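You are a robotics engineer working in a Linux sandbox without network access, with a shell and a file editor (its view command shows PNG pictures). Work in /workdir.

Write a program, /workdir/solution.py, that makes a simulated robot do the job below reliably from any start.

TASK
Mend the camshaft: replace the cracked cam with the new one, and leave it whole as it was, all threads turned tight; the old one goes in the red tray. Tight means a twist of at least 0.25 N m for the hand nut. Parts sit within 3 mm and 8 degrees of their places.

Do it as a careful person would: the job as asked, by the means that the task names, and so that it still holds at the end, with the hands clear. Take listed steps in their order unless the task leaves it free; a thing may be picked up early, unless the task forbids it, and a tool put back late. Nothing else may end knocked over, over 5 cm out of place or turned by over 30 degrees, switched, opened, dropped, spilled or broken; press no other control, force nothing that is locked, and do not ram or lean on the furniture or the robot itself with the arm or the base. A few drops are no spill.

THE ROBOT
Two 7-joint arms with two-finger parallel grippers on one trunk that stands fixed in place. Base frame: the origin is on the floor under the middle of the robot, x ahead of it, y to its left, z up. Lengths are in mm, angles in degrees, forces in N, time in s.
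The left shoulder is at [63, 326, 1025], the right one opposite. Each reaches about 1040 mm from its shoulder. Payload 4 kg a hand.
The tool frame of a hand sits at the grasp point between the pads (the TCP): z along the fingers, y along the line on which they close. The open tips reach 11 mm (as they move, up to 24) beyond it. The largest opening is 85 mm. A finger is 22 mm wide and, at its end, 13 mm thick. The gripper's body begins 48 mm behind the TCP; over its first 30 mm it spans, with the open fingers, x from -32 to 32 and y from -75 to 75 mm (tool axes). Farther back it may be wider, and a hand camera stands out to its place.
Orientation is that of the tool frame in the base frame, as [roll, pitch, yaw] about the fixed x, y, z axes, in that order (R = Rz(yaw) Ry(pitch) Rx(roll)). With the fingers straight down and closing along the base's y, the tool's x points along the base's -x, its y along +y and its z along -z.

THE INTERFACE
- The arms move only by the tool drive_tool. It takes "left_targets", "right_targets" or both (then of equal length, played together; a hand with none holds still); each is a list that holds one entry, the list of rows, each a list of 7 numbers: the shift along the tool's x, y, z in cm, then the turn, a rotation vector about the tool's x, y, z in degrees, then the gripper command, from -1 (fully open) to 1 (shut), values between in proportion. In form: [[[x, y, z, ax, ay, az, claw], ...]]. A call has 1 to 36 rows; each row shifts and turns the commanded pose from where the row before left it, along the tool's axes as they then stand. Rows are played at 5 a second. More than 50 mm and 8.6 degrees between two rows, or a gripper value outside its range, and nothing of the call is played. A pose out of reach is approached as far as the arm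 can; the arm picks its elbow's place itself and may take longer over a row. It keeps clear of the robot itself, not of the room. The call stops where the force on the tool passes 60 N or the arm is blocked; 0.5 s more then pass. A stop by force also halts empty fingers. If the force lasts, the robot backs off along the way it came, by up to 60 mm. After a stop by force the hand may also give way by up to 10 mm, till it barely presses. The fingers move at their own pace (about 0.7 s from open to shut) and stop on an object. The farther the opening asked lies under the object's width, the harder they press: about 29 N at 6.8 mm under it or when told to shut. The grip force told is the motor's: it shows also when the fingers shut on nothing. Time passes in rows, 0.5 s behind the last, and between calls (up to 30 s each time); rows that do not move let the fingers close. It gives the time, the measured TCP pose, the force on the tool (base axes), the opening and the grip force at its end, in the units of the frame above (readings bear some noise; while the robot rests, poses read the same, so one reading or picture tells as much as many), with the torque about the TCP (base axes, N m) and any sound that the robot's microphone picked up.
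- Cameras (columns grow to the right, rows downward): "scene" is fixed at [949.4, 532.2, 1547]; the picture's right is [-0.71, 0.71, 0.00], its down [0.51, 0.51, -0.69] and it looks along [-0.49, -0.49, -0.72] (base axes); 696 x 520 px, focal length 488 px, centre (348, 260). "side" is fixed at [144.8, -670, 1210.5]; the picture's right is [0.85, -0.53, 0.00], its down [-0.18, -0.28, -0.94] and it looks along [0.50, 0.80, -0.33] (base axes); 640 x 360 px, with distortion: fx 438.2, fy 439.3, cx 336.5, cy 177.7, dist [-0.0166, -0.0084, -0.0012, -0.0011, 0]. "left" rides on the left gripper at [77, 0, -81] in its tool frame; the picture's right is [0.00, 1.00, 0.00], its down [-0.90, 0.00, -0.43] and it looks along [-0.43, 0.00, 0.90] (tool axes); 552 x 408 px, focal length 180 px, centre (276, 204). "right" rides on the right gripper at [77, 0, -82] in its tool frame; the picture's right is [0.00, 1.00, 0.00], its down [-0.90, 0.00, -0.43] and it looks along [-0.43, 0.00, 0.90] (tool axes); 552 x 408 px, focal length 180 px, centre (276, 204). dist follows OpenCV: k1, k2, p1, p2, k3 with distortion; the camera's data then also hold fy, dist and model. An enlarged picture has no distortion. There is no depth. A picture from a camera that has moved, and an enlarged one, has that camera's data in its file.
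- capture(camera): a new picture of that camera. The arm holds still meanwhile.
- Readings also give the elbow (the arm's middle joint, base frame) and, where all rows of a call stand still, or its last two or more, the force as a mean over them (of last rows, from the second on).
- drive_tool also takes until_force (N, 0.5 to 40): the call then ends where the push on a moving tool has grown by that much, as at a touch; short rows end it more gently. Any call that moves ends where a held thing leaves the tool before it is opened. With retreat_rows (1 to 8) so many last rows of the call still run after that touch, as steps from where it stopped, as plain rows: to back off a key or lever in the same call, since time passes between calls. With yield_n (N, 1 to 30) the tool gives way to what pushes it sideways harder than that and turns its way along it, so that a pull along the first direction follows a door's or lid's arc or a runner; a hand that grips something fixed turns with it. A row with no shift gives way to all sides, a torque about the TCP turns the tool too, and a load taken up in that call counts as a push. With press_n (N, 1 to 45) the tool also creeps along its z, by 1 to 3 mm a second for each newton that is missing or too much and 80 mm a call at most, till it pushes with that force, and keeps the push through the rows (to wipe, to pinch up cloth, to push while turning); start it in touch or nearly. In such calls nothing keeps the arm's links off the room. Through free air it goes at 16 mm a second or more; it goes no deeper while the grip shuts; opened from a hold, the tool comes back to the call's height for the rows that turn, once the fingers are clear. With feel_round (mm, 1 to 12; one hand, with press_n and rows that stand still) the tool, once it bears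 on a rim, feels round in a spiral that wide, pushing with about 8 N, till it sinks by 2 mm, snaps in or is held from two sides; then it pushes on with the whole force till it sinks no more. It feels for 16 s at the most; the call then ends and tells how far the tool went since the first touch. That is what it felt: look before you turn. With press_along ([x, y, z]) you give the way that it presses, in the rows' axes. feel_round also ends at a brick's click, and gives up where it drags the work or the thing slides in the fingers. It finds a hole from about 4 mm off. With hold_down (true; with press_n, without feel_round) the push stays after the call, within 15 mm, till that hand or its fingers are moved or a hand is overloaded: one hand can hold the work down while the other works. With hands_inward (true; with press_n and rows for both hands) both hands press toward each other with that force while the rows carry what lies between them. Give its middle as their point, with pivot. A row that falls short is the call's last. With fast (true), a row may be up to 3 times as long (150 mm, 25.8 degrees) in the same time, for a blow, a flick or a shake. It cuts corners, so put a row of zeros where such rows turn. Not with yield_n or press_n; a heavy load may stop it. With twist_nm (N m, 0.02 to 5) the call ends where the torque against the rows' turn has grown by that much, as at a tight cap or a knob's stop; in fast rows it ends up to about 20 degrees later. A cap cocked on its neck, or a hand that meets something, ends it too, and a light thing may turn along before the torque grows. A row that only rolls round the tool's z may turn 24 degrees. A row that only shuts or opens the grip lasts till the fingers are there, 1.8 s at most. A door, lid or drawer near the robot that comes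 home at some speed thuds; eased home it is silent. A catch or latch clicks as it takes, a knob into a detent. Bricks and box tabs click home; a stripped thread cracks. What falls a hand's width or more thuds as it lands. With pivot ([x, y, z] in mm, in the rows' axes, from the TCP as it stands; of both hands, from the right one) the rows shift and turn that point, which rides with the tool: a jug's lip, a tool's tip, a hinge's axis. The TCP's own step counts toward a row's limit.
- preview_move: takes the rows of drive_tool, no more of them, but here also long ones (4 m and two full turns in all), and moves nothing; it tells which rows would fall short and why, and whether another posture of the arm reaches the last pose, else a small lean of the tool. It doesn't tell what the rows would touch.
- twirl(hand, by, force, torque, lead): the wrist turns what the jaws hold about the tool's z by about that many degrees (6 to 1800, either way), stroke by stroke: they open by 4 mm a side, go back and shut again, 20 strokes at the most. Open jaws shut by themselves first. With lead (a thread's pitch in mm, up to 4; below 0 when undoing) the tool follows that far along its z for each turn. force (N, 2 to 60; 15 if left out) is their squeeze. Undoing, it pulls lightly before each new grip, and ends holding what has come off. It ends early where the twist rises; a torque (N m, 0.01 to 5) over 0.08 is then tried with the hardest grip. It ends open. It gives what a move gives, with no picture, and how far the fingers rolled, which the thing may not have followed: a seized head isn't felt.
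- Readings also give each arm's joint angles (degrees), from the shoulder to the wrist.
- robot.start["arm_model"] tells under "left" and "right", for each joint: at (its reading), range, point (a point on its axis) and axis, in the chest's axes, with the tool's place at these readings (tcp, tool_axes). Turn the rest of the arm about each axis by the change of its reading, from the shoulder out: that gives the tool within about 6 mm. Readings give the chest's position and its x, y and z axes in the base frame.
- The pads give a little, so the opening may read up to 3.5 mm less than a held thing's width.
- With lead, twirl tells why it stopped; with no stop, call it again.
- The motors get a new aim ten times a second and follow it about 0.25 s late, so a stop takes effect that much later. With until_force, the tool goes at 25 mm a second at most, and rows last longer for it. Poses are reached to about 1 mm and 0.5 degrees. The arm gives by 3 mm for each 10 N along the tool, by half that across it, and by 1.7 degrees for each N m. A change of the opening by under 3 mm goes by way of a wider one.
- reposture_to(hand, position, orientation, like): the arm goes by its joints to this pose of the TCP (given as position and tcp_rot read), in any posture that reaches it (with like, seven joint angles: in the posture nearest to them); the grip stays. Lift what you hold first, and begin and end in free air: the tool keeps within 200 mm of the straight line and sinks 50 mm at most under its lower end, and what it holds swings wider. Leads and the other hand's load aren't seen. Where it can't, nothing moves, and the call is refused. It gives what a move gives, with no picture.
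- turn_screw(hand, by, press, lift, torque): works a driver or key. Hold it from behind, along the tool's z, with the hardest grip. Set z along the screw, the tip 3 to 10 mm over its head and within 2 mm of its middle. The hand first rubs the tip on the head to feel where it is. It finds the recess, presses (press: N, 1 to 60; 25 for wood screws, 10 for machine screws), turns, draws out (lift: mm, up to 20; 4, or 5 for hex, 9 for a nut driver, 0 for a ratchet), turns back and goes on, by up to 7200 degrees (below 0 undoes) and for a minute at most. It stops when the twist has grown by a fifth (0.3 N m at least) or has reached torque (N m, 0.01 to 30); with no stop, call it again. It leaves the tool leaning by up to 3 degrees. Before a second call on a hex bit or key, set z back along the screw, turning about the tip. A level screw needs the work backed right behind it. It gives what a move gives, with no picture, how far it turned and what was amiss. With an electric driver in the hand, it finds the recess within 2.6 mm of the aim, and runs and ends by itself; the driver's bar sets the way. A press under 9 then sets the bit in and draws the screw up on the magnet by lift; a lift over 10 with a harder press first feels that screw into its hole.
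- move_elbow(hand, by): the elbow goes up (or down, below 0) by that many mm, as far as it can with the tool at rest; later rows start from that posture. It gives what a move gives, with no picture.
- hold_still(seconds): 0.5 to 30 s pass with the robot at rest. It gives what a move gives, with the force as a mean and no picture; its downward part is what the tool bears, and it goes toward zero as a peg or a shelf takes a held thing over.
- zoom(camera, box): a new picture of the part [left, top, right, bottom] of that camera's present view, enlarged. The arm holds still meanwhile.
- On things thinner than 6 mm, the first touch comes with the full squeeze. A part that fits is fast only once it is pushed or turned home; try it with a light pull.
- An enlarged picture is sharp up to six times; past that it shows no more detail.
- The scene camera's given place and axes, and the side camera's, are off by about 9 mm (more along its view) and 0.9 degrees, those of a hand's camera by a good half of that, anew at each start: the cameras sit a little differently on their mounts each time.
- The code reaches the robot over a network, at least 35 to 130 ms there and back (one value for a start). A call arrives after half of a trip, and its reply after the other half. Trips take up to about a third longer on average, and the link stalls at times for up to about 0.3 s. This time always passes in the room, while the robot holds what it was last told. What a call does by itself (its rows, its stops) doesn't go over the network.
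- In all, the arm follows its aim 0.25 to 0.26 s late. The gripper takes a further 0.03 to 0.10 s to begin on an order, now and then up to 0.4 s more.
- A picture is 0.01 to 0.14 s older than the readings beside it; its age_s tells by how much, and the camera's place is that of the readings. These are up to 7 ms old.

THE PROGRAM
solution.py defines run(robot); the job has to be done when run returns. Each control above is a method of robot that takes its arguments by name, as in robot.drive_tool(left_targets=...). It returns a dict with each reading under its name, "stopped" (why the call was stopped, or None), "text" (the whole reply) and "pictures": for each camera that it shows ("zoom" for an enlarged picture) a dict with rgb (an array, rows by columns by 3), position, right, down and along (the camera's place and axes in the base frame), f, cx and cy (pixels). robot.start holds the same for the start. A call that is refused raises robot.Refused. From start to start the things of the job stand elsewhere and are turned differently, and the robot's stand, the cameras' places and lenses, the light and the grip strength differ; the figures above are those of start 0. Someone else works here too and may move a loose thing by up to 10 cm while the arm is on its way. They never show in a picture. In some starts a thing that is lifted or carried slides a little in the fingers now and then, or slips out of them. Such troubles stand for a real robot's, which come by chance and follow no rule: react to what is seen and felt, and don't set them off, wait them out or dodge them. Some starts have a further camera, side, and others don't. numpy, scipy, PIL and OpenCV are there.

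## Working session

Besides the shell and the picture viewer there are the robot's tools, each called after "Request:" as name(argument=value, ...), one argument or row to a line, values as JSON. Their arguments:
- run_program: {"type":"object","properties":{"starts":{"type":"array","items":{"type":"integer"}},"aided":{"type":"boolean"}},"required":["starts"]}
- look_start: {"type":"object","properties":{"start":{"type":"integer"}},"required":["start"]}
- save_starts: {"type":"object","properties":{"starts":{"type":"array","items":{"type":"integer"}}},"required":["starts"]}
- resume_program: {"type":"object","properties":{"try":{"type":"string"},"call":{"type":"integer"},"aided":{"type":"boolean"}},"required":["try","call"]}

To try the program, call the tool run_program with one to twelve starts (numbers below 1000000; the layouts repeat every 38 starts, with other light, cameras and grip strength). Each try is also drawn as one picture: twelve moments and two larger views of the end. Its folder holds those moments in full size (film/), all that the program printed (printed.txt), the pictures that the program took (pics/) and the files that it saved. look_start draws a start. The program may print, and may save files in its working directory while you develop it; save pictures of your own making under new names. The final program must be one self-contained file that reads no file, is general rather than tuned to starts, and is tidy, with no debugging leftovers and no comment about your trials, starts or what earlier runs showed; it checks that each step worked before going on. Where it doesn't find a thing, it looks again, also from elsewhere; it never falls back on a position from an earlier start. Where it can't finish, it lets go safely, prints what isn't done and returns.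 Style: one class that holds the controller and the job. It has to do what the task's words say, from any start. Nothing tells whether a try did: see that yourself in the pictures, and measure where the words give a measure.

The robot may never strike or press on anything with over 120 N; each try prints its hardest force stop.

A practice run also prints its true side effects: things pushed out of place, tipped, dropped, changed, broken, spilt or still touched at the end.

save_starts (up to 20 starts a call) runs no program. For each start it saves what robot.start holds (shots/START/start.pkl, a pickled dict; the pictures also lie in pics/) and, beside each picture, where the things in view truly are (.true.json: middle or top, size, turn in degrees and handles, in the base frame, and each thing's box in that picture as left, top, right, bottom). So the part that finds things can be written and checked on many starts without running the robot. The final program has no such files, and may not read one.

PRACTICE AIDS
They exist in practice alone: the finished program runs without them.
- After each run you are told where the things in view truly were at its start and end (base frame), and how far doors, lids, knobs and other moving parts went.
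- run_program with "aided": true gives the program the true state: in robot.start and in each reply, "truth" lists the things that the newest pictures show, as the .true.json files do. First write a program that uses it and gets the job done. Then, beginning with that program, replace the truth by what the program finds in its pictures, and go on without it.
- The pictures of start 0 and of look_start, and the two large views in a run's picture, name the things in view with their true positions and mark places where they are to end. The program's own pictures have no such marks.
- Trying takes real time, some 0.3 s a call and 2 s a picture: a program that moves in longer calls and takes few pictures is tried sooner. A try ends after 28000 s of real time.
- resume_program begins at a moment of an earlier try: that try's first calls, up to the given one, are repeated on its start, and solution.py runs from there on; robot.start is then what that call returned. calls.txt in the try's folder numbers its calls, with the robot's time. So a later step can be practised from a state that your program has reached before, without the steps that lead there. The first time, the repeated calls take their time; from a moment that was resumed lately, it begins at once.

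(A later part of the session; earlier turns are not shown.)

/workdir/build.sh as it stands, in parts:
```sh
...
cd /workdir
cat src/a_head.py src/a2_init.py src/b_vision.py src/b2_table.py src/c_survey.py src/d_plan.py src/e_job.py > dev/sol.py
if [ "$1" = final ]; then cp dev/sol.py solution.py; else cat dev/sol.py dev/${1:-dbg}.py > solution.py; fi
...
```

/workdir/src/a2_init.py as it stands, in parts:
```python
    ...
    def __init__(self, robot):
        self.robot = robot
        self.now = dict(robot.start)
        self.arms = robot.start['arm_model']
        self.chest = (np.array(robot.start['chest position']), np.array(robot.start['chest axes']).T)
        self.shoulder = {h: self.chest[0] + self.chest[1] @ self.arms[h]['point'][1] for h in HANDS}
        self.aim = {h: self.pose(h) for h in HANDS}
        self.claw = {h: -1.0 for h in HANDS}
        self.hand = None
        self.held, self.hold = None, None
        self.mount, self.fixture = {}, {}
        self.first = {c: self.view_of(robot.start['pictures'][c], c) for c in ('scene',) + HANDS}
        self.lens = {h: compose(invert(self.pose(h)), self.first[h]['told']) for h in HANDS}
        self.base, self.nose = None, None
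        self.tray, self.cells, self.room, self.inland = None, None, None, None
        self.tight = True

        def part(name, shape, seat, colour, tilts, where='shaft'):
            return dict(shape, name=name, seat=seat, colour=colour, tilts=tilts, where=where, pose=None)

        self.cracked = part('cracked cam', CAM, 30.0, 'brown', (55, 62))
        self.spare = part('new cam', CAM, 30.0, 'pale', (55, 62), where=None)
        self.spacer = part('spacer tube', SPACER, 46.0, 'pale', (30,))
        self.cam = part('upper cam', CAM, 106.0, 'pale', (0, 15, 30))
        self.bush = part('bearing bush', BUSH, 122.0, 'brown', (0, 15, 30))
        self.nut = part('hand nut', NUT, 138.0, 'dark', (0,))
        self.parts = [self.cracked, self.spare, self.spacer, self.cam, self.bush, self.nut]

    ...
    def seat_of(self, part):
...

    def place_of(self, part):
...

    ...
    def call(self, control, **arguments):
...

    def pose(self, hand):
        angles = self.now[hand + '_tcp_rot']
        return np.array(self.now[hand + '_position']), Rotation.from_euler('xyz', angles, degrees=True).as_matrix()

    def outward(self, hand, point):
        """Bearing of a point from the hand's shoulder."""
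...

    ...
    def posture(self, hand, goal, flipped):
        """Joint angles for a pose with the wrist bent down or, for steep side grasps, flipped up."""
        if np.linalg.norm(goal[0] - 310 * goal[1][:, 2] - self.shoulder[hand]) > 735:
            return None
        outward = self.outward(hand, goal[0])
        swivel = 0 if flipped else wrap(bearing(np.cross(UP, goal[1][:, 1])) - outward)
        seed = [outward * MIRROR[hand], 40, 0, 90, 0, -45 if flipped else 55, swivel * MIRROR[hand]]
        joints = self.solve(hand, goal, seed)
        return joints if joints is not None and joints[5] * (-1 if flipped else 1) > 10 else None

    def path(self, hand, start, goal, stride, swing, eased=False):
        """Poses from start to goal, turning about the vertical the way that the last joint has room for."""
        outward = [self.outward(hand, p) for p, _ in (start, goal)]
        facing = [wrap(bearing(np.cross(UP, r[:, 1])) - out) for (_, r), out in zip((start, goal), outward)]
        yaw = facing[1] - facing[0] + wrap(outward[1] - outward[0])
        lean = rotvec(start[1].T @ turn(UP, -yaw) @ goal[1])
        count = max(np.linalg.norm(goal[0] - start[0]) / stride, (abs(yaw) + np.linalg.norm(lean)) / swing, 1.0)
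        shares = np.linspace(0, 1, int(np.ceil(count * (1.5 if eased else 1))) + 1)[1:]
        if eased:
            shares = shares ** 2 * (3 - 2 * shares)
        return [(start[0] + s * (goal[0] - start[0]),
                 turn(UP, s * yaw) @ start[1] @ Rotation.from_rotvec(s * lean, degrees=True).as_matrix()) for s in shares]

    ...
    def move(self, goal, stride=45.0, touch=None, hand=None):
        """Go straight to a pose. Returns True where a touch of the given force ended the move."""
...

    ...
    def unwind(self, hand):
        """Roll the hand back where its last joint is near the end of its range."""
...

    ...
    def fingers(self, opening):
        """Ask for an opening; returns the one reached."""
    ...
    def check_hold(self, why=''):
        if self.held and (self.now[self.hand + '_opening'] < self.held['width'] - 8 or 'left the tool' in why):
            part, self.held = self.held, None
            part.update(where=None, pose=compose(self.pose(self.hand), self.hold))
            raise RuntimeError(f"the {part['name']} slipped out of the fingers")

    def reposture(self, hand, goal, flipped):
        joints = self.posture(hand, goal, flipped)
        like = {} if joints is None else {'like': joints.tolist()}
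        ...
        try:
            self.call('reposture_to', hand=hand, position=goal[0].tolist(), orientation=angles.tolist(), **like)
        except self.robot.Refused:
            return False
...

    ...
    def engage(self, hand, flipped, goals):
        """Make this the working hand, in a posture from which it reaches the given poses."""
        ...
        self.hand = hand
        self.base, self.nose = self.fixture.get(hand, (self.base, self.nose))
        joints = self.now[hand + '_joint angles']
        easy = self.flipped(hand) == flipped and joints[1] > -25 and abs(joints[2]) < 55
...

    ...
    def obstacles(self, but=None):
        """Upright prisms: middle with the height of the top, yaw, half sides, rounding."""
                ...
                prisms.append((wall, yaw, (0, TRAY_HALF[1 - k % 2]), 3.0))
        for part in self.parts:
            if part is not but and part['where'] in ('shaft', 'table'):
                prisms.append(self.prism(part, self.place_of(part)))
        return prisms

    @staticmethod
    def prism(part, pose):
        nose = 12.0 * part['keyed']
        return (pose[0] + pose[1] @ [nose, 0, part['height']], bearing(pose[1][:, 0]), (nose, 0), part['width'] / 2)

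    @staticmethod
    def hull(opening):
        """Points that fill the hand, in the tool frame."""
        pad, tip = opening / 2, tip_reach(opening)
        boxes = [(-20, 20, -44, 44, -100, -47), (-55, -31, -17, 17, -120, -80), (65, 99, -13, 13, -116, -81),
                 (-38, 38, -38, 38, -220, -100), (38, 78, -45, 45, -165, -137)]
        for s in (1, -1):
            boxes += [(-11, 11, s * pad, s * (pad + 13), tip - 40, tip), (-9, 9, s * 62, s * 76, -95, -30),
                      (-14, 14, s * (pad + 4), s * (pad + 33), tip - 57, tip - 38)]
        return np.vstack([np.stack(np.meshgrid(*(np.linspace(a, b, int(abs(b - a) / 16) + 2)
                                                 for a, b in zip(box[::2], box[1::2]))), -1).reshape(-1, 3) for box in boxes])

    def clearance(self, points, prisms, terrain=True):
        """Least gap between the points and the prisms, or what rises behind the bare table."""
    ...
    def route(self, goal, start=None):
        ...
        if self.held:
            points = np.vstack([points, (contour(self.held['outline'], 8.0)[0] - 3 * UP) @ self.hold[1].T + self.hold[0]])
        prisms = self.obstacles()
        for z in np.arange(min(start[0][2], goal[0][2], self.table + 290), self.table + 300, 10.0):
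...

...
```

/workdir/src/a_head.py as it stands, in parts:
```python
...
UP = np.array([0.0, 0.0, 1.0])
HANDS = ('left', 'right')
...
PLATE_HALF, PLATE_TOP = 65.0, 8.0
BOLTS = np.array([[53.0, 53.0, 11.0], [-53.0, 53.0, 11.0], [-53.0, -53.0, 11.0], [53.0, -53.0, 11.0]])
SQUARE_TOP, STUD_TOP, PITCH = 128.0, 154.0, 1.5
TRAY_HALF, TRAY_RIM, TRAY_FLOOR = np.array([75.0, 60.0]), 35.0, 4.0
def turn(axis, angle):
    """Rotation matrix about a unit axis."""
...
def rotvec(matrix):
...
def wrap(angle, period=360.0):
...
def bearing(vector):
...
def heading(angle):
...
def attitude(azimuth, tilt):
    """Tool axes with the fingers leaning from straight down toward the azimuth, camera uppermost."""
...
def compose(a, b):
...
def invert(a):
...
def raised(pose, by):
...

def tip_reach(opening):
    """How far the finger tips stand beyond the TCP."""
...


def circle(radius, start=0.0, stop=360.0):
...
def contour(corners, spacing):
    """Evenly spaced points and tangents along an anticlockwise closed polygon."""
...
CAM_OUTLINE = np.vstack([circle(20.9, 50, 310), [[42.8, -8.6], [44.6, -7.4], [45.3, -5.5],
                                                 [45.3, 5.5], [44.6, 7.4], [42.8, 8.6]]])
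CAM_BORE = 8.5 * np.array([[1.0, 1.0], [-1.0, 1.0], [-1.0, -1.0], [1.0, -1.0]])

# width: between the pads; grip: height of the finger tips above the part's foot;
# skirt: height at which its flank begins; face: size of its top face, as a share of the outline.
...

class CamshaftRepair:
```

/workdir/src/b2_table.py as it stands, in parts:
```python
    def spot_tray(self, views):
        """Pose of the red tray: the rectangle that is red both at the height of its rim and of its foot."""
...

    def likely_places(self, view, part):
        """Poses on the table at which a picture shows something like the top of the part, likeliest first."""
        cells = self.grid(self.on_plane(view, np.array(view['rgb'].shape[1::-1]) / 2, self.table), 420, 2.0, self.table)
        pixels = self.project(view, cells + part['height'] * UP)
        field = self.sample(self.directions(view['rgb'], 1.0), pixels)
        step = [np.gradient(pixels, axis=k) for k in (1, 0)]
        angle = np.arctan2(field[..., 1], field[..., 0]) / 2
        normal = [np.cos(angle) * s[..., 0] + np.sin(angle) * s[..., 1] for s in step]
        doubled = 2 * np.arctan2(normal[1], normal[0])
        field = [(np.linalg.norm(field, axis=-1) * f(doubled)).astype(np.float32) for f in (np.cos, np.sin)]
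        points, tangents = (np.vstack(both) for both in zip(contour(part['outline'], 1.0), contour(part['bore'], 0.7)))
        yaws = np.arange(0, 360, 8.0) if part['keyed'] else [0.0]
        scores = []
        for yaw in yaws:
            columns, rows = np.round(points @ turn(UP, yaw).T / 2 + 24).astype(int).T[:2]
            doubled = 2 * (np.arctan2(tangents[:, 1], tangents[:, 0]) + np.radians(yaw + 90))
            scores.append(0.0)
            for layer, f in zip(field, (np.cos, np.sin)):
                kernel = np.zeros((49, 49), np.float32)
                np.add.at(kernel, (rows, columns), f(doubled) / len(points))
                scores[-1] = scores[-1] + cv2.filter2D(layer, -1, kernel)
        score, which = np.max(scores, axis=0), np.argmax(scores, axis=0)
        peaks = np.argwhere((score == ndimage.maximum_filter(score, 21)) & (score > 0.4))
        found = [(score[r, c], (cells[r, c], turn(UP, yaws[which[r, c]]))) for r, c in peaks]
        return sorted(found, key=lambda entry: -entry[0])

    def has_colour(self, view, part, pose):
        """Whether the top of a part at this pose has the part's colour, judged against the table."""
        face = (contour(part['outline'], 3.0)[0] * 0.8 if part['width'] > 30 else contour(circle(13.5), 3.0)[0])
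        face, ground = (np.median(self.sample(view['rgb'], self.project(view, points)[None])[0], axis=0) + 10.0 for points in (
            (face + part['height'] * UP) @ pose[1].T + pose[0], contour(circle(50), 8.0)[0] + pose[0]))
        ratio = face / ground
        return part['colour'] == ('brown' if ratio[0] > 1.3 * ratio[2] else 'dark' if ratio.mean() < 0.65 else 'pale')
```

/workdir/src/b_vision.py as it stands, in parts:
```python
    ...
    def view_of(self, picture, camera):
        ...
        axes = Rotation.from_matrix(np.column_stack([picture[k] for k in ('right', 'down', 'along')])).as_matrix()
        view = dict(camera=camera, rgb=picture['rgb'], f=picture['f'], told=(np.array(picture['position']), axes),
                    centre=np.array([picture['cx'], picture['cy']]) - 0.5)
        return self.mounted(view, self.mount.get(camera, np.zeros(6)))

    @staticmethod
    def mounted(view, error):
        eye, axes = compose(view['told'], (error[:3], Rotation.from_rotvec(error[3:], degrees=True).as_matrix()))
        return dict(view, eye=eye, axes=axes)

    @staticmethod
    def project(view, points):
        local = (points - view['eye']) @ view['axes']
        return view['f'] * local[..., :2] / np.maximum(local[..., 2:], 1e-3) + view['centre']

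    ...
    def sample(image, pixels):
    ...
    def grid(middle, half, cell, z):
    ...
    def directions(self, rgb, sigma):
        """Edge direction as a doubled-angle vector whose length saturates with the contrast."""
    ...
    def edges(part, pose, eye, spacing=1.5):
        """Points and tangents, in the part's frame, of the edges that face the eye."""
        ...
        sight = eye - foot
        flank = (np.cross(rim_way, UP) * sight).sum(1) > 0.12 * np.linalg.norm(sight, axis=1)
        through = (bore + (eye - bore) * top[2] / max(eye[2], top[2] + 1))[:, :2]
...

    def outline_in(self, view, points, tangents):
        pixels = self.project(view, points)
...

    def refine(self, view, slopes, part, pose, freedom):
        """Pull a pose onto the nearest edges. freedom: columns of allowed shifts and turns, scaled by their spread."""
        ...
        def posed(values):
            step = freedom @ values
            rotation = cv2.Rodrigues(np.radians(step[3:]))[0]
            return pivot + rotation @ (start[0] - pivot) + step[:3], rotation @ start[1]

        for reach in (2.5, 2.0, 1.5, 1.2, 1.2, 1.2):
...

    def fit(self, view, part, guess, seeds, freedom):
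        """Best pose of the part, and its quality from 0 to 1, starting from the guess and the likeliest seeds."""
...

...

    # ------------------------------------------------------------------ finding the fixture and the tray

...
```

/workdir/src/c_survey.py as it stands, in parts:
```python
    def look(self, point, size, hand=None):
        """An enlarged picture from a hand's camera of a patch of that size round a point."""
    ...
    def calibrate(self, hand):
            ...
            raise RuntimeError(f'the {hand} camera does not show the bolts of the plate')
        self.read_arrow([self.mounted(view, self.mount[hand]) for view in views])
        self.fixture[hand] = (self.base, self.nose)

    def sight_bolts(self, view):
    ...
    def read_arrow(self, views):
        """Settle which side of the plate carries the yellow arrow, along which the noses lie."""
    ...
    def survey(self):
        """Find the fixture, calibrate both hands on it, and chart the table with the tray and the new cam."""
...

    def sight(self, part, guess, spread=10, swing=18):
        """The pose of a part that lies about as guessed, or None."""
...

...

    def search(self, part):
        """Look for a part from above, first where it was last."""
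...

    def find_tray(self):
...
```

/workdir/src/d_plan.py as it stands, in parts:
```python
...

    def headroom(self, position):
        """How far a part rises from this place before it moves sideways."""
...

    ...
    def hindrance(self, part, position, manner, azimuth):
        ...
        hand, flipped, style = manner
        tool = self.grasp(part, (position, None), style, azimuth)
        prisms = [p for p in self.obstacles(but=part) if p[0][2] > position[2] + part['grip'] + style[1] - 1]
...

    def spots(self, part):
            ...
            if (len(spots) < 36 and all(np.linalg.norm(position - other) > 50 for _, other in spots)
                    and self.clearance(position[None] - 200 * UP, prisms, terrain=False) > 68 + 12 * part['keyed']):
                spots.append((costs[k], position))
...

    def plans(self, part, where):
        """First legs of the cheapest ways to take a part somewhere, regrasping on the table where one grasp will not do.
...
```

View /workdir/dev/m.png

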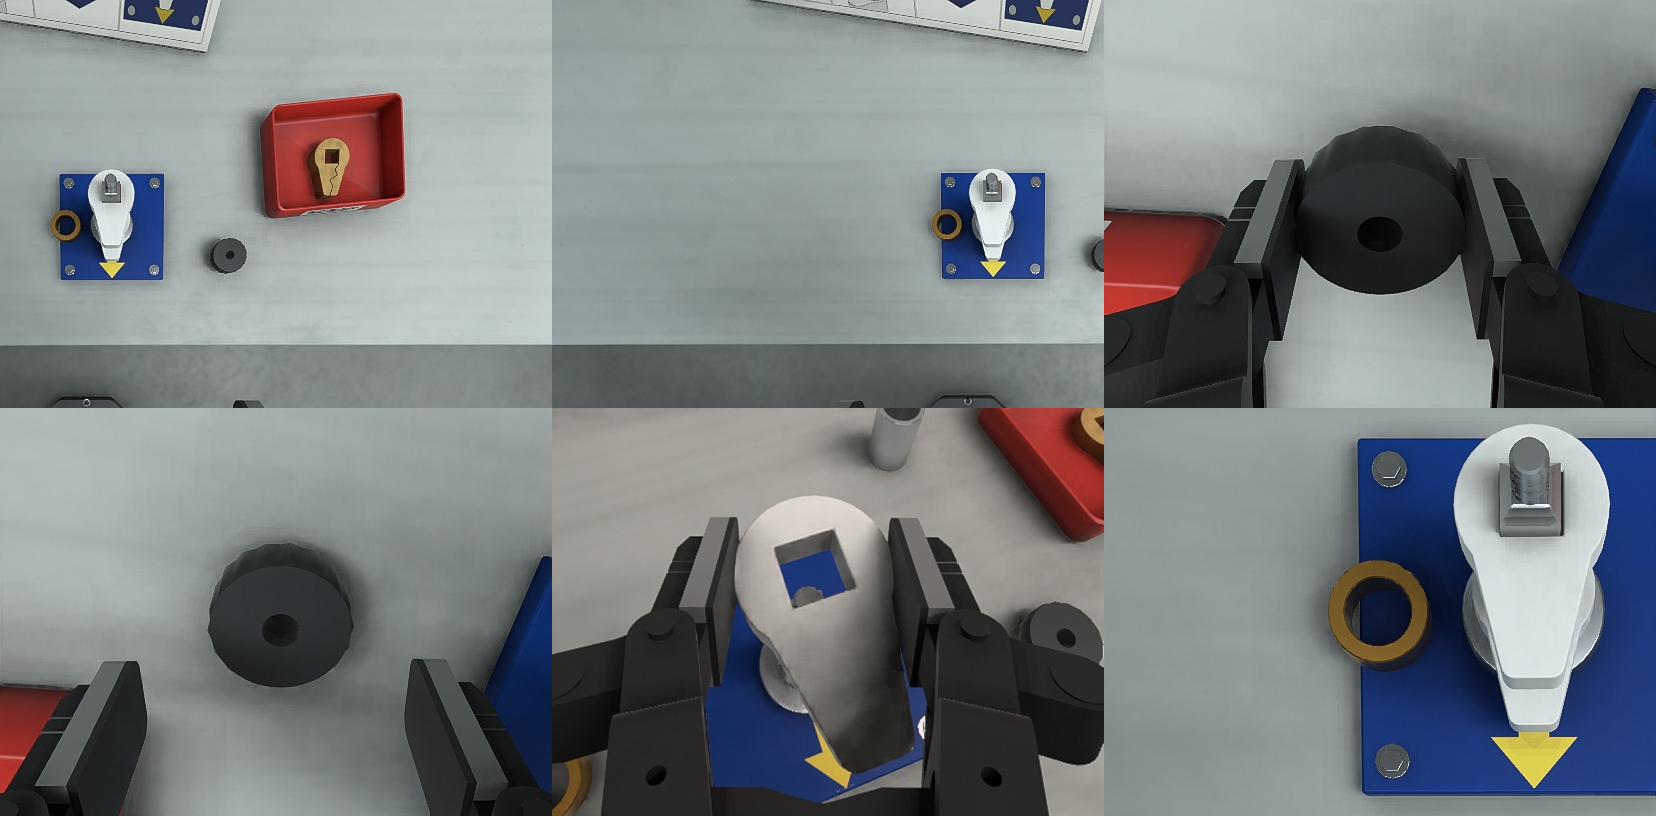

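```bash
cd /workdir && cp -r src src_v1 && python3 - <<'E'
import re
def sub(path, old, new, n=1):
    s=open(path).read(); assert s.count(old)>=1, (path, old); assert n is None or s.count(old)==n,(path,old,s.count(old)); open(path,'w').write(s.replace(old,new))
def block(path, start, end, new):
    s=open(path).read(); i=s.index(start); j=len(s) if end is None else s.index(end,i+1); open(path,'w').write(s[:i]+new+s[j:])

# ---------------- head
h='src/a_head.py'
sub(h,'''def tip_reach(opening):''','''def facing(rotation):
    """Azimuth of a tool: the level direction square to the line on which its fingers close."""
    return bearing(np.cross(UP, rotation[:, 1]))


def middle_of(part, pose):
    return pose[0] + pose[1] @ [part['lobe'], 0, part['height'] / 2]


def swung(pose, pivot, rotation):
    return pivot + rotation @ (pose[0] - pivot), rotation @ pose[1]


def resting(part, rotation, spot):
    """Pose of a part, so turned, that stands or lies on level ground with its bore's middle over a spot."""
    rise = part['height'] if abs(rotation[2, 2]) > 0.7 else part['width']
    return spot + rise / 2 * UP - part['height'] / 2 * rotation[:, 2], rotation


def tip_reach(opening):''')
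block(h,'# width: between','class CamshaftRepair','''# width: between the pads; grip: height of the finger tips above the part's foot; lobe: how far its middle lies
# off the bore; skirt: height at which its flank begins; face: size of its top face, as a share of the outline.
PLAIN = dict(height=16.0, grip=3.0, lobe=0.0, skirt=0.0, face=1.0, keyed=False)
CAM = dict(PLAIN, outline=CAM_OUTLINE, bore=CAM_BORE, width=42.0, lobe=12.2, keyed=True)
SPACER = dict(PLAIN, outline=circle(14.9), bore=circle(12.2), width=30.0, height=60.0, grip=43.0)
BUSH = dict(PLAIN, outline=circle(17.9), bore=circle(12.2), width=36.0)
NUT = dict(PLAIN, outline=circle(20.5), bore=circle(5.25), width=42.0, height=24.0, grip=8.0, skirt=8.5, face=0.98)
NUT_HUB = circle(12.0)

# Styles of grasp with their costs: the fingers' lean from the vertical, and how much higher than usual they hold.
STYLES = {(30, 0.0): 0.0, (15, 0.0): 0.6, (0, 0.0): 1.0, (0, 7.0): 4.0, (55, 0.0): 1.5, (62, 0.0): 2.0}


''')

# ---------------- init / arms
a='src/a2_init.py'
sub(a,'''        self.aim = {h: self.pose(h) for h in HANDS}
        self.claw = {h: -1.0 for h in HANDS}
        self.hand = None
        self.held, self.hold = None, None
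        self.mount, self.fixture = {}, {}
''','''        self.base, self.nose = None, None
        self.mount, self.fixture, self.tone = {}, {}, {}
        self.aim = {h: self.pose(h) for h in HANDS}
        self.claw = {h: -1.0 for h in HANDS}
        self.hand = None
        self.held, self.hold, self.span = None, None, None
''')
sub(a,'''        self.base, self.nose = None, None
        self.tray,''','''        self.tray,''')
sub(a,'''        self.tight = True

        def part(name, shape, seat, colour, tilts, where='shaft'):
            return dict(shape, name=name, seat=seat, colour=colour, tilts=tilts, where=where, pose=None)
''','''        self.tight = True

        # where: 'shaft', 'hand', 'table', 'tray', 'astray' (seen, but lying awkwardly) or None (to be looked for).
        def part(name, shape, seat, colour, tilts, where='shaft'):
            return dict(shape, name=name, seat=seat, colour=colour, tilts=tilts, where=where, pose=None, tried=[])
''')
sub(a,'''    def pose(self, hand):
        angles = self.now[hand + '_tcp_rot']
        return np.array(self.now[hand + '_position']), Rotation.from_euler('xyz', angles, degrees=True).as_matrix()
''','''    def offset(self, hand):
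        """What to add to a hand's readings so that both hands have the fixture at the same place."""
        return self.base - self.fixture[hand] if hand in self.fixture else np.zeros(3)

    def pose(self, hand):
        rotation = Rotation.from_euler('xyz', self.now[hand + '_tcp_rot'], degrees=True).as_matrix()
        return self.now[hand + '_position'] + self.offset(hand), rotation
''')
sub(a,"wrap(bearing(np.cross(UP, goal[1][:, 1])) - outward)","wrap(facing(goal[1]) - outward)")
sub(a,'''        facing = [wrap(bearing(np.cross(UP, r[:, 1])) - out) for (_, r), out in zip((start, goal), outward)]
        yaw = facing[1] - facing[0] + wrap(outward[1] - outward[0])''','''        swivel = [wrap(facing(r) - out) for (_, r), out in zip((start, goal), outward)]
        yaw = swivel[1] - swivel[0] + wrap(outward[1] - outward[0])''')
sub(a,'''        if self.held and (self.now[self.hand + '_opening'] < self.held['width'] - 8 or 'left the tool' in why):
            part, self.held = self.held, None
            part.update(where=None, pose=compose(self.pose(self.hand), self.hold))
''','''        if self.held and (self.now[self.hand + '_opening'] < self.span - 8 or 'left the tool' in why):
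            part, self.held = self.held, None
            part.update(where=None, pose=compose(self.pose(self.hand), self.hold))
            self.fingers(self.span + 20)
''')
sub(a,"position=goal[0].tolist(), orientation=angles.tolist(), **like)","position=(goal[0] - self.offset(hand)).tolist(),\n                      orientation=angles.tolist(), **like)")
sub(a,"        self.base, self.nose = self.fixture.get(hand, (self.base, self.nose))\n","")
block(a,"        for part in self.parts:\n            if part is not but","    @staticmethod\n    def hull",'''        for part in self.parts:
            if part is not but and part['where'] in ('shaft', 'table', 'tray'):
                pose = self.place_of(part)
                prisms.append((middle_of(part, pose) + part['height'] / 2 * UP, bearing(pose[1][:, 0]),
                               (part['lobe'], 0), part['width'] / 2))
            elif part is not but and part['where'] == 'astray':
                prisms.append((middle_of(part, part['pose']) + 25 * UP, 0.0, (0, 0), 34.0))
        return prisms

    def on_axis(self, position):
        return np.linalg.norm((position - self.base)[:2]) < 10

    def in_tray(self, points):
        return self.tray is not None and (np.abs((points - self.tray[0]) @ self.tray[1])[..., :2] < TRAY_HALF - 8).all(-1)

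    def ground(self, points):
        """Height of what lies under these points: the table, the plate or the tray's floor."""
        on_plate = (np.abs((points - self.base) @ turn(UP, self.nose))[..., :2] < PLATE_HALF).all(-1)
        return self.table + PLATE_TOP * on_plate + TRAY_FLOOR * self.in_tray(points)

''')
sub(a,'''            points = np.vstack([points, (contour(self.held['outline'], 8.0)[0] - 3 * UP) @ self.hold[1].T + self.hold[0]])
''','''            rims = [contour(self.held['outline'], 8.0)[0] + z * UP for z in (-3, self.held['height'])]
            points = np.vstack([points, np.vstack(rims) @ self.hold[1].T + self.hold[0]])
''')

# ---------------- vision
v='src/b_vision.py'
sub(v,'''        view = dict(camera=camera, rgb=picture['rgb'], f=picture['f'], told=(np.array(picture['position']), axes),
''','''        view = dict(camera=camera, rgb=picture['rgb'], f=picture['f'], told=(picture['position'] + self.offset(camera), axes),
''')
block(v,"        flank = (np.cross(rim_way","    def outline_in",'''        turned = (np.cross(rim_way, UP) * sight).sum(1) / np.linalg.norm(sight, axis=1)
        through = (bore + (eye - bore) * top[2] / max(eye[2], top[2] + 1))[:, :2]
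        inside = np.abs(through).max(1) if part['keyed'] else np.linalg.norm(through, axis=1)
        flank, lit = turned > 0.12, (inside < part['bore'].max() - 0.8) & (part['skirt'] == 0)
        over, under = eye[2] > top[2], eye[2] < 0
        lines = [(part['face'] * rim + top, rim_way, flank | over), (foot, rim_way, flank | under),
                 (bore + top, bore_way, over), (bore, bore_way, lit | under)]
        if part['skirt']:
            lines.append((*contour(NUT_HUB, spacing), under))
        if abs(pose[1][2, 2]) < 0.7:
            for z in np.arange(spacing / 2, top[2] - part['skirt'], spacing):
                lines.append((foot + z * UP, UP + 0 * rim_way, turned * np.roll(turned, 1) < 0))
        return tuple(np.vstack([line[k][np.broadcast_to(line[2], len(line[k]))] for line in lines]) for k in (0, 1))

''')
sub(v,'''            step = freedom @ values
            rotation = cv2.Rodrigues(np.radians(step[3:]))[0]
            return pivot + rotation @ (start[0] - pivot) + step[:3], rotation @ start[1]
''','''            step = freedom @ values
            position, rotation = swung(start, pivot, cv2.Rodrigues(np.radians(step[3:]))[0])
            return position + step[:3], rotation
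''')
block(v,"    def fit(self","    # ------------------------------------------------------------------ finding the fixture",'''    def agreement(self, view, field, part, pose, shifts):
        """How well the edge directions in a picture follow the part's edges, for each shift of a pose."""
        points, tangents = self.edges(part, pose, view['eye'], 3.0)
        points = points @ pose[1].T + pose[0]
        across, down = self.outline_in(view, points, tangents @ pose[1].T)[1].T
        seen = self.sample(field, self.project(view, shifts[:, None] + points))
        return (seen[..., 0] @ (across ** 2 - down ** 2) + seen[..., 1] @ (2 * across * down)) / len(points)

    def fit(self, view, part, guess, rotations, pivot, shifts, freedom):
        """Best pose of the part, and its quality from 0 to 1, from the guess and the likeliest turns and shifts of it."""
        scale = view['f'] / np.linalg.norm(guess[0] - view['eye'])
        field = self.directions(view['rgb'], max(0.7 * scale, 1.0))
        turned = [swung(guess, pivot, rotation) for rotation in rotations]
        score = np.array([self.agreement(view, field, part, pose, shifts) for pose in turned])
        marks = np.array([[0, 0, part['height']], [0, 0, 0], [3 * part['lobe'], 0, 0]])
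        pixels = np.array([self.project(view, shifts[:, None] + marks @ r.T + p) for p, r in turned])
        starts = [guess]
        for _ in range(5):
            t, s = np.unravel_index(score.argmax(), score.shape)
            starts.append((turned[t][0] + shifts[s], turned[t][1]))
            score[np.linalg.norm(pixels - pixels[t, s], axis=-1).max(-1) < 2.5 * scale] = -1
        slopes = self.slopes(view['rgb'], max(0.15 * scale, 0.8))
        return max((self.refine(view, slopes, part, start, freedom) for start in starts), key=lambda found: found[1])

    def fit_resting(self, view, part, guess, spread, swing):
        """Fit a part that lies level within a spread (mm) and a swing (degrees) of the guess."""
        turnable = part['keyed'] or abs(guess[1][2, 2]) < 0.7
        spins = [turn(UP, a) for a in (np.arange(-swing, swing + 1, 6.0) if turnable else [0.0])]
        return self.fit(view, part, guess, spins, middle_of(part, guess), self.grid((0, 0), spread, 2.0, 0.0).reshape(-1, 3),
                        np.diag([5, 5, 0.5, 0.3, 0.3, 8.0 * turnable]))

    def fit_leaning(self, view, part, guess):
        """Fit a part that may lean on something."""
        leans = [np.eye(3)] + [turn(heading(a), tilt) for tilt in (14, 28) for a in range(0, 360, 45)]
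        spins = (-10, 0, 10) if part['keyed'] or abs(guess[1][2, 2]) < 0.7 else (0,)
        return self.fit(view, part, guess, [lean @ turn(UP, a) for lean in leans for a in spins], middle_of(part, guess),
                        self.grid((0, 0), 10, 2.0, 0.0).reshape(-1, 3), np.diag([6, 6, 6, 10, 10, 8]))

    def fit_held(self, view, part, guess, tool):
        """Fit a part that may have slid or swivelled between the pads."""
        closing, axis = tool[1][:, 1], guess[1][:, 2]
        rotations = [turn(closing, pitch) @ turn(axis, spin)
                     for pitch in range(-24, 25, 6) for spin in ((-8, 0, 8) if part['keyed'] else (0,))]
        shifts = np.array([ahead * np.cross(closing, UP) - down * UP for ahead in range(-12, 13, 2) for down in range(-4, 13, 4)])
        freedom = np.zeros((6, 6))
        freedom[:3, :3] = tool[1] * [4.0, 1.0, 4.0]
        freedom[3:, 3:] = np.column_stack([6 * closing, 0.7 * np.cross(closing, axis), 6.0 * part['keyed'] * axis])
        slid = self.fit(view, part, guess, rotations, guess[0] + (part['grip'] + 7) * axis, shifts, freedom)
        firm = self.fit_resting(view, part, guess, 2, 6)
        return firm if firm[1] > slid[1] - 0.05 else slid

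''')
t='src/b2_table.py'
block(t,"    def likely_places",None,'''    def likely_places(self, view, part):
        """Where a picture shows something like the part, at rest or hanging on the shaft, as (score, pose)."""
        field = self.directions(view['rgb'], 1.4)
        busy = cv2.blur(np.linalg.norm(field, axis=-1), (41, 41))
        cells = self.cells[self.inland > -30]
        cells[:, 2] = self.ground(cells)
        pixels = self.project(view, cells + part['height'] / 2 * UP)
        cells = cells[(self.sample(busy, pixels[None])[0] > 0.22) & (np.linalg.norm(cells - self.base, axis=1) > 38)]
        tiles = np.unique(cells[:, :2] // 56, axis=0, return_inverse=True)[1]
        stack = max([p['seat'] + p['height'] for p in self.parts if p['where'] == 'shaft'] + [self.spare['seat']])
        groups = [cells[tiles == k] for k in np.unique(tiles)]
        groups += [self.base + np.outer(np.arange(z, min(z + 32, STUD_TOP), 2.0), UP) for z in np.arange(stack, STUD_TOP, 32)]
        rotations = [turn(UP, yaw) for yaw in (range(0, 360, 8) if part['keyed'] else [0])]
        if not part['keyed']:
            rotations += [turn(UP, yaw) @ turn([0, 1, 0], 90) for yaw in range(0, 360 if part['skirt'] else 180, 10)]
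        if part['skirt']:
            rotations.append(turn([1, 0, 0], 180))
        found = []
        for spots in groups:
            middle = spots.mean(0)
            score = np.array([self.agreement(view, field, part, resting(part, r, middle), spots - middle) for r in rotations])
            r, s = np.unravel_index(score.argmax(), score.shape)
            found.append((score[r, s], resting(part, rotations[r], spots[s])))
        return [entry for entry in found if entry[0] > 0.3]

    def has_colour(self, view, part, pose):
        """Whether the part's colour shows at this pose, judged against the table's."""
        if abs(pose[1][2, 2]) > 0.7:
            ring = contour(part['outline'], 3.0)[0] * max(0.82, 13.5 / np.abs(part['outline']).max())
            points = (ring + (part['height'] if pose[1][2, 2] > 0 else part['skirt']) * UP) @ pose[1].T + pose[0]
        else:
            points = pose[0] + np.outer(np.linspace(part['skirt'] + 2, part['height'] - 2, 9), pose[1][:, 2]) + part['width'] / 2 * UP
        ratio = (np.median(self.sample(view['rgb'], self.project(view, points)[None])[0], axis=0) + 10) / self.tone[view['camera']]
        colour = 'brown' if ratio[0] > 1.3 * ratio[2] else 'dark' if ratio.mean() < 0.6 else 'pale'
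        return colour == part['colour']
''')

# ---------------- survey
c='src/c_survey.py'
sub(c,'''        self.read_arrow([self.mounted(view, self.mount[hand]) for view in views])
        self.fixture[hand] = (self.base, self.nose)
''','''        views = [self.mounted(view, self.mount[hand]) for view in views]
        self.read_arrow(views)
        ring = self.base + contour(circle(100), 5.0)[0]
        colours = np.vstack([self.sample(view['rgb'], self.project(view, ring)[None])[0] for view in views])
        self.tone[hand] = np.median(colours[colours.min(1) > 0.35 * colours.max()], axis=0) + 10.0
        self.fixture[hand] = self.base
        self.aim = {h: self.pose(h) for h in HANDS}
''')
block(c,"    def sight(self","    def search(self",'''    def sight(self, part, guess):
        """A close look at a part that lies about as guessed. Returns its pose and the quality of the fit."""
        view = self.look(middle_of(part, guess), 125)
        pose, quality = self.fit_resting(view, part, guess, 10, 18)
        if part['where'] in (None, 'astray'):
            leaning = self.fit_leaning(view, part, guess)
            pose, quality = leaning if leaning[1] > quality + 0.06 else (pose, quality)
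        return pose, quality * (self.has_colour(view, part, pose) and not self.taken(part, pose))

    def taken(self, part, pose):
        """Whether another part is known to fill this place."""
        gaps = [(pose[0] + part['height'] / 2 * pose[1][:, 2] - self.place_of(p)[0] - p['height'] / 2 * UP, p['height'])
                for p in self.parts if p is not part and p['where']]
        return any(np.linalg.norm(gap[:2]) < 22 and abs(gap[2]) < (height + 16) / 2 - 7 for gap, height in gaps)

    def note(self, part, pose, quality):
        """Note how a part was seen to lie: on its seat, in the tray, flat on the table, or astray."""
        level, yaw = pose[1][2, 2] > 0.99, bearing(pose[1][:, 0])
        above = pose[0][2] - self.table
        if quality < 0.38:
            part['where'] = None
        elif self.on_axis(pose[0]):
            seated = level and -5 < above - part['seat'] < (13 if part is self.nut else 5)
            aligned = not part['keyed'] or abs(wrap(yaw - self.nose)) < 15
            part.update(where='shaft' if seated and aligned else 'astray', pose=pose)
        elif part is self.cracked and self.in_tray(middle_of(part, pose)):
            part.update(where='tray', pose=pose)
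        elif level and abs(above) < 5 and self.ground(pose[0]) == self.table and part['where'] != 'astray':
            part.update(where='table', pose=(pose[0] - above * UP, turn(UP, yaw)))
        else:
            part.update(where='astray', pose=pose)

    def identify(self, part, views):
        """Take a closer look at what resembles the part in these pictures, and note where it is."""
        found = sorted((entry for view in views for entry in self.likely_places(view, part)), key=lambda entry: -entry[0])
        looked, best = [], (None, 0.0)
        for _, guess in found:
            middle = middle_of(part, guess)
            if not self.taken(part, guess) and all(np.linalg.norm(middle - other) > 14 for other in looked):
                looked.append(middle)
                best = max(best, self.sight(part, guess), key=lambda seen: seen[1])
            if best[1] > 0.58 or len(looked) == 8:
                break
        if best[1] > 0.45:
            self.note(part, *best)
        return part['where'] is not None

''')

# ---------------- plan
d='src/d_plan.py'
block(d,"    @staticmethod\n    def grasp","    def headroom",'''    @staticmethod
    def grasp(part, position, style, azimuth):
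        """Tool pose whose pads meet an upright part on its axis, with the finger tips at its grip height."""
        tilt, higher = style
        rotation, inset = attitude(azimuth, tilt), 11 * np.clip(tilt / 45, -1, 1)
        height = part['grip'] + higher + (11 - abs(inset)) * np.sin(np.radians(abs(tilt)))
        return position + height * UP - rotation @ [-inset, 0, tip_reach(part['width'])], rotation

''')
sub(d,"self.grasp(part, (position, None), style, azimuth)","self.grasp(part, position, style, azimuth)")
sub(d,"68 + 12 * part['keyed']","68 + part['lobe']")
open(d,'a').write('''
    def awkwardness(self, part, tool, span):
        """Cost of a tool pose from the gaps round the open hand; infinite where it would touch something."""
        points = self.hull(min(span + 20, 85)) @ tool[1].T + tool[0]
        prisms = self.obstacles(but=part)
        if points[:, 2].min() < self.table + 1.5 + TRAY_FLOOR * self.in_tray(tool[0]) or self.clearance(points, prisms) < 1.5:
            return np.inf
        gap = self.clearance(points, [p for p in prisms if p[0][2] > points[:, 2].min()])
        return max(12 - gap, 0) / 1.5 if gap > 3 else np.inf

    def stretch(self, hand, flipped, tool):
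        """Cost of a tool pose for an arm: how far it twists and stretches; infinite where it cannot."""
        if any(self.posture(hand, raised(tool, z), flipped) is None for z in (0, 50)):
            return np.inf
        reach = np.linalg.norm(tool[0] - 310 * tool[1][:, 2] - self.shoulder[hand])
        return (abs(wrap(facing(tool[1]) - self.outward(hand, tool[0]))) / 70 + max(reach - 630, 0) / 60
                + 0.8 * (hand != self.hand) + 1.0 * (flipped != self.flipped(hand)))

    def rescues(self, part):
        """Ways to take a part that leans, lies on its side or is hemmed in, best first, with those tried before last.

        Each is (hand, flipped wrist, the part's pose, the tool's pose, width between the pads).
        """
        pose = part['pose']
        upturned = compose(pose, (part['height'] * UP, turn([1, 0, 0], 180)))
        ends, tilts = [(pose, pose)], (-25, -10, 0, 15, 30, 45, 55, 65)
        if pose[1][2, 2] < -0.7:
            ends, tilts = [(pose, upturned)], (-25, -30)
        elif pose[1][2, 2] < 0.7 and part is not self.nut:
            ends.append((upturned, upturned))
        sides = [(part['width'], 0.0, a) for a in range(0, 360, 15) if not part['keyed'] or abs(wrap(a, 180)) <= 30]
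        sides += [(part['width'] + 2 * part['lobe'], part['lobe'], a) for a in (90, 270) if part['keyed']]
        grasps = []
        for (end, frame), tilt, higher, (span, along, azimuth) in itertools.product(ends, tilts, (0.0, 5.0), sides):
            tool = compose(frame, self.grasp(dict(part, width=span), along * heading(0), (tilt, higher), azimuth))
            if tool[1][2, 2] < -0.35 and abs(tool[1][2, 1]) < 0.45:
                again = sum(np.linalg.norm(rotvec(tool[1].T @ other)) < 40 for other in part['tried'])
                cost = abs(tilt - 15) / 40 + higher / 3 + along / 10 + 3 * abs(tool[1][2, 1]) + 3 * again
                grasps.append((cost + self.awkwardness(part, tool, span), end, tool, span))
        ways = []
        for cost, end, tool, span in sorted(grasps, key=lambda grasp: grasp[0]):
            if cost < min([way[0] + 1.0 for way in ways] + [np.inf]):
                ways += [(cost + self.stretch(h, f, tool), h, f, end, tool, span) for h in HANDS for f in (False, True)]
        return [way[1:] for way in sorted(ways, key=lambda way: way[0]) if way[0] < np.inf]

    def berths(self):
        """Ways to set the held part down, best first, as (flipped wrist, pose): upright if the hand can, else on its side."""
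        part, hand, axis = self.held, self.hand, self.hold[1][:, 2]
        tilt = np.degrees(np.arctan2(axis[0], -axis[2]))
        if not -45 < tilt < 85:
            tilt = wrap(tilt + 70, 180) + 20
        ways = []
        for (cost, spot), off in itertools.product(self.spots(part)[:16], (0, 30, -30)):
            goal = resting(part, attitude(self.outward(hand, spot) + off, tilt) @ self.hold[1], spot)
            tool = self.carrying(goal)
            tool = raised(tool, 3.0)
            cost += self.awkwardness(part, tool, self.span)
            if cost < min([way[0] + 1.0 for way in ways] + [np.inf]):
                ways += [(cost + self.stretch(hand, f, tool), f, goal) for f in (False, True)]
        return [way[1:] for way in sorted(ways, key=lambda way: way[0]) if way[0] < np.inf]
''')
sub(d,'''            tool = self.carrying(goal)
            tool = raised(tool, 3.0)
''','''            tool = self.carrying(raised(goal, 4.0))
''')
E
cat > src/e_job.py <<'E'

    # ------------------------------------------------------------------ handling a part

    def carried(self):
        return compose(self.aim[self.hand], self.hold)

    def carrying(self, pose):
        """Tool pose that puts the held part at a pose."""
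        return compose(pose, invert(self.hold))

    def regard(self):
        """See how the held part sits in the fingers. Returns False where it cannot be made out."""
        part, tool = self.held, self.pose(self.hand)
        guess = compose(tool, self.hold)
        pose, quality = self.fit_held(self.look(middle_of(part, guess), 105), part, guess, tool)
        if quality > 0.33:
            self.hold = compose(invert(tool), pose)
        return quality > 0.33

    def ease(self):
        """Give way to what pushes on the hand."""
        hand = self.hand
        for _ in range(3):
            self.call('hold_still', seconds=0.5)
            push = self.force(hand)
            if np.linalg.norm(push) < 3.0:
                break
            self.move((self.aim[hand][0] + np.clip(0.2 * push, -1.5, 1.5), self.aim[hand][1]))

    def slide(self, foot):
        """Slide the held part along the shaft to that height, firmer where it rubs. Returns whether it got there."""
        for force in range(6, 19, 3):
            self.move(raised(self.aim[self.hand], foot - self.carried()[0][2]), stride=4.0, touch=force)
            if abs(foot - self.carried()[0][2]) < 2.5:
                return True
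            self.ease()
        return False

    def bear_down(self, foot):
        """Lower the held part gently till it rests. Returns how far above the expected height that is."""
        touched = self.move(raised(self.aim[self.hand], foot - 9 - self.carried()[0][2]), stride=3.0, touch=4)
        return self.carried()[0][2] - foot if touched else -np.inf

    def let_go(self):
        """Open the fingers and rise clear of the part."""
        part, pose, self.held = self.held, self.carried(), None
        self.fingers(self.span + 20)
        self.rise(part, pose)

    def over(self, part, pose, tool):
        """The tool pose raised till the finger tips are clear of a part, and of the shaft if it sits on that."""
        top = middle_of(part, pose)[2] + max(part['height'] * abs(pose[1][2, 2]), part['width'] * np.hypot(*pose[1][2, :2])) / 2
        clear = max(top, self.table + STUD_TOP * self.on_axis(pose[0])) + 25
        return raised(tool, max(clear - tool[0][2] - tip_reach(part['width']) * tool[1][2, 2], 0))

    def rise(self, part, pose):
        if self.move(self.over(part, pose, self.aim[self.hand]), stride=5.0, touch=15):
            raise RuntimeError('the hand caught on something on its way up')

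    def pick(self, part, tool, span):
        """Take hold of a part and lift it clear. Returns False where it no longer lies as it did."""
        pose, origin, self.span = self.place_of(part), part['where'], span
        self.fingers(span + 20)
        self.travel(self.over(part, pose, tool))
        if origin != 'shaft':
            self.note(part, *self.sight(part, pose))
            pose, tool = part['pose'], compose(part['pose'], compose(invert(pose), tool))
            if part['where'] != origin or (origin == 'astray' and self.awkwardness(part, raised(tool, 2.0), span) == np.inf):
                return False
            self.move(self.over(part, pose, tool))
        blocked = self.move(tool, stride=4.0, touch=7) and self.aim[self.hand][0][2] > tool[0][2] + 3.5
        if not blocked and origin == 'shaft' and part is self.nut:
            self.undo(tool)
            pose = raised(pose, self.pose(self.hand)[0][2] - tool[0][2])
        if blocked or abs(self.fingers(span - 12) - span) > 3.5:
            part.update(where=None, pose=pose)
            self.fingers(span + 20)
            self.rise(part, pose)
            raise RuntimeError(f"the fingers did not get hold of the {part['name']}")
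        self.held, self.hold = part, compose(invert(self.pose(self.hand)), pose)
        part['where'] = 'hand'
        if self.on_axis(pose[0]):
            self.ease()
        self.lift()
        return True

    def lift(self):
        """Raise the held part off the shaft, or off the table and out from under the cams."""
        hand, foot = self.hand, self.carried()[0]
        if self.on_axis(foot):
            if not self.slide(max(self.table + STUD_TOP + 14, foot[2])):
                raise RuntimeError(f"the {self.held['name']} sticks on the shaft")
        elif foot[2] < self.table + 40:
            away = 90 - np.linalg.norm((foot - self.base)[:2])
            if away > 0:
                self.move(raised(self.aim[hand], 5.0), stride=2.5, touch=8)
                self.move((self.aim[hand][0] + away * heading(bearing(foot - self.base)), self.aim[hand][1]), stride=4.0, touch=8)
            self.move(raised(self.aim[hand], 25.0), stride=10.0)
        if self.held is self.nut:
            self.unwind(hand)

    def check_tray(self):
        """Make sure that the tray is still under the hand."""
        before, self.tray = self.tray, self.spot_tray([self.look(self.tray[0], 600)])
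        if (self.tray is None or np.linalg.norm(self.tray[0] - before[0]) > 12
                or abs(wrap(bearing(self.tray[1][:, 0]) - bearing(before[1][:, 0]), 180)) > 12):
            raise RuntimeError('the tray is no longer where it was')

    def lay(self, goal, where):
        """Set the held part down on the table or in the tray."""
        part = self.held
        above = raised(goal, TRAY_RIM + 12 if where == 'tray' else 25)
        self.travel(self.carrying(above))
        if where == 'tray':
            self.check_tray()
        tolerance = 7 if self.regard() else 20
        self.move(self.carrying(above))
        if abs(self.bear_down(goal[0][2])) > tolerance:
            self.room[np.linalg.norm(self.cells - goal[0], axis=-1) < 50] = 0
            raise RuntimeError(f"the {part['name']} did not come to rest where it should")
        part.update(where=where, pose=goal)
        self.let_go()
        self.note(part, *self.sight(part, goal))

    def mount_on(self, yaw):
        """Slide the held part down the shaft to its seat; the nut is screwed down."""
        part = self.held
        seat = (self.seat_of(part)[0], turn(UP, self.nose if part['keyed'] else yaw))
        above = raised(seat, self.headroom(seat[0]))
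        rest = seat[0][2] + THREAD * (part is self.nut)
        self.travel(self.carrying(above))
        for _ in range(3):
            if not self.regard():
                raise RuntimeError(f"the {part['name']} cannot be made out in the fingers")
            self.move(self.carrying(above))
            if self.slide(rest + 3) and abs(self.bear_down(rest)) < 6:
                part['where'] = 'shaft'
                return self.tighten() if part is self.nut else self.let_go()
            self.lift()
        raise RuntimeError(f"the {part['name']} does not go down to its seat")

    # ------------------------------------------------------------------ the hand nut

    def twirl(self, by, torque):
        """Turn the nut between the fingers; returns the angle rolled and why it stopped."""
        hand = self.hand
        reply = self.call('twirl', hand=hand, by=by, force=30, torque=torque, lead=np.sign(by) * PITCH)
        self.aim[hand] = self.pose(hand)
        self.claw[hand] = float(1 - 2 * self.now[hand + '_opening'] / 85)
        return reply['fingers rolled'], str(reply['stopped'] or '')

    def undo(self, tool):
        """Unscrew the nut from this grasp, till it is free in the fingers."""
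        self.tight, turned = False, 0.0
        for _ in range(6):
            rolled, why = self.twirl(-720, 1.0)
            turned -= rolled
            if 'come off' in why:
                return
            self.fingers(self.span + 20)
            self.unwind(self.hand)
            self.move(raised(tool, min(turned / 360 * PITCH, THREAD)))
        self.nut.update(where=None, pose=self.seat_of(self.nut))
        raise RuntimeError('the hand nut does not come off')

    def tighten(self):
        """Screw the nut down from the top of its thread, till it takes the full torque at the bottom."""
        nut, hand, self.held = self.nut, self.hand, None
        self.fingers(self.span + 20)
        tool, travel = self.grasp(nut, self.seat_of(nut)[0], (0, 0.0), facing(self.aim[hand][1])), 0.0
        for _ in range(6):
            self.move(raised(tool, max(THREAD - travel, 0)))
            rolled, why = self.twirl(720, TORQUE)
            travel += rolled / 360 * PITCH
            self.fingers(self.span + 20)
            self.unwind(hand)
            if 'torque asked' in why:
                self.tight = travel > 0.75 * THREAD
                break
        self.rise(nut, self.seat_of(nut))
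        if not self.tight:
            raise RuntimeError('the hand nut did not come tight on its seat')

    # ------------------------------------------------------------------ the job

    def transfer(self, part, where):
        """Take a part to the table, the tray or the shaft; where one grasp cannot do that, a step toward it."""
        start = self.place_of(part)
        for hand, flipped, style, azimuth, kind, goal, there in itertools.islice(self.plans(part, where), 4):
            take, put = self.grasp(part, start[0], style, azimuth), self.grasp(part, goal[0], style, there)
            high = max(tool[0][2] + self.headroom(pose[0]) for tool, pose in ((take, start), (put, goal)))
            over = [raised(tool, high - tool[0][2]) for tool in (take, put)]
            if self.engage(hand, flipped, [over[0], take, *over, put]):
                if not self.pick(part, take, part['width']):
                    return None
                return self.mount_on(bearing(goal[1][:, 0])) if kind == 'shaft' else self.lay(goal, kind)
        if part['where'] == 'table':
            part['where'] = 'astray'
        raise RuntimeError(f"neither hand can take the {part['name']} to the {where}")

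    def rescue(self, part):
        """Pick up a part that lies awkwardly."""
        for hand, flipped, pose, tool, span in self.rescues(part)[:6]:
            if self.engage(hand, flipped, [self.over(part, pose, tool), tool]):
                part['pose'] = pose
                part['tried'].append(tool[1])
                return self.pick(part, tool, span)
        part['where'] = None
        raise RuntimeError(f"neither hand can get at the {part['name']}")

    def set_aside(self):
        """Put the held part down on a free place."""
        part = self.held
        self.lift()
        self.regard()
        for flipped, goal in self.berths()[:6]:
            if self.engage(self.hand, flipped, [self.carrying(raised(goal, 25)), self.carrying(goal)]):
                return self.lay(goal, 'table')
        raise RuntimeError(f"there is no place in reach for the {part['name']}")

    def release(self):
        """Lower the held part onto whatever lies under it, and let go."""
        if self.held:
            self.bear_down(self.table)
            self.held['where'] = None
            self.let_go()

    def next_move(self):
        """The next part to handle and where it goes, or None when the job is done."""
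        if self.cracked['where'] != 'tray':
            for part in (self.nut, self.bush, self.cam, self.spacer):
                if part['where'] == 'shaft':
                    return part, 'table'
            return self.cracked, 'tray'
        for part in (self.spare, self.spacer, self.cam, self.bush, self.nut):
            if part['where'] != 'shaft':
                return part, 'shaft'
        return None if self.tight else (self.nut, 'table')

    def step(self):
        """Do the next thing that the state of the work calls for."""
        lost, astray = ([part for part in self.parts if part['where'] == state] for state in (None, 'astray'))
        if self.inland is None:
            self.survey()
        elif self.held:
            self.set_aside()
        elif lost:
            self.search(lost[0])
        elif self.tray is None:
            self.find_tray()
        elif astray and self.on_axis(astray[0]['pose'][0]):
            self.transfer(astray[0], 'table')
        elif astray:
            self.rescue(astray[0])
        else:
            self.transfer(*self.next_move())

    def attempt(self, action, *arguments):
        """Run one action; returns whether it went through."""
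        try:
            action(*arguments)
        except (RuntimeError, ValueError, self.robot.Refused) as trouble:
            print(f'Setback: {trouble}')
            return False
        return True

    def report(self):
        if self.cracked['where'] != 'tray':
            print('Not done: the cracked cam is not in the tray.')
        for part in self.parts:
            if part is not self.cracked and part['where'] != 'shaft':
                print(f"Not done: the {part['name']} is not on the shaft.")
        if not self.tight:
            print('Not done: the hand nut is not tight.')
        if not self.next_move():
            print('Done: the new cam is in, the hand nut is tight and the cracked cam lies in the tray.')

    def run(self):
        failures = 0
        for _ in range(90):
            if not self.next_move() or failures == 5:
                break
            failures = 0 if self.attempt(self.step) else failures + 1
        self.attempt(self.release)
        if self.base is not None:
            for hand in HANDS:
                self.attempt(self.withdraw, hand)
        self.report()


def run(robot):
    CamshaftRepair(robot).run()
E
sed -i 's/^SQUARE_TOP, STUD_TOP, PITCH = 128.0, 154.0, 1.5/SQUARE_TOP, STUD_TOP = 128.0, 154.0\nTHREAD, PITCH, TORQUE = 9.0, 1.5, 0.45  # the nut'"'"'s travel, its pitch, and the twist it is tightened to in N m/' src/a_head.py && ./build.sh && python3 -c "
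import pickle;s=pickle.load(open('shots/0/start.pkl','rb'));print(s['arm_model']['left']['range'])"
```

```text
1336 dev/sol.py
[[-175.0, 175.0], [-126.0, 126.0], [-175.0, 175.0], [2.0, 145.0], [-175.0, 175.0], [-117.0, 117.0], [-175.0, 175.0]]
```

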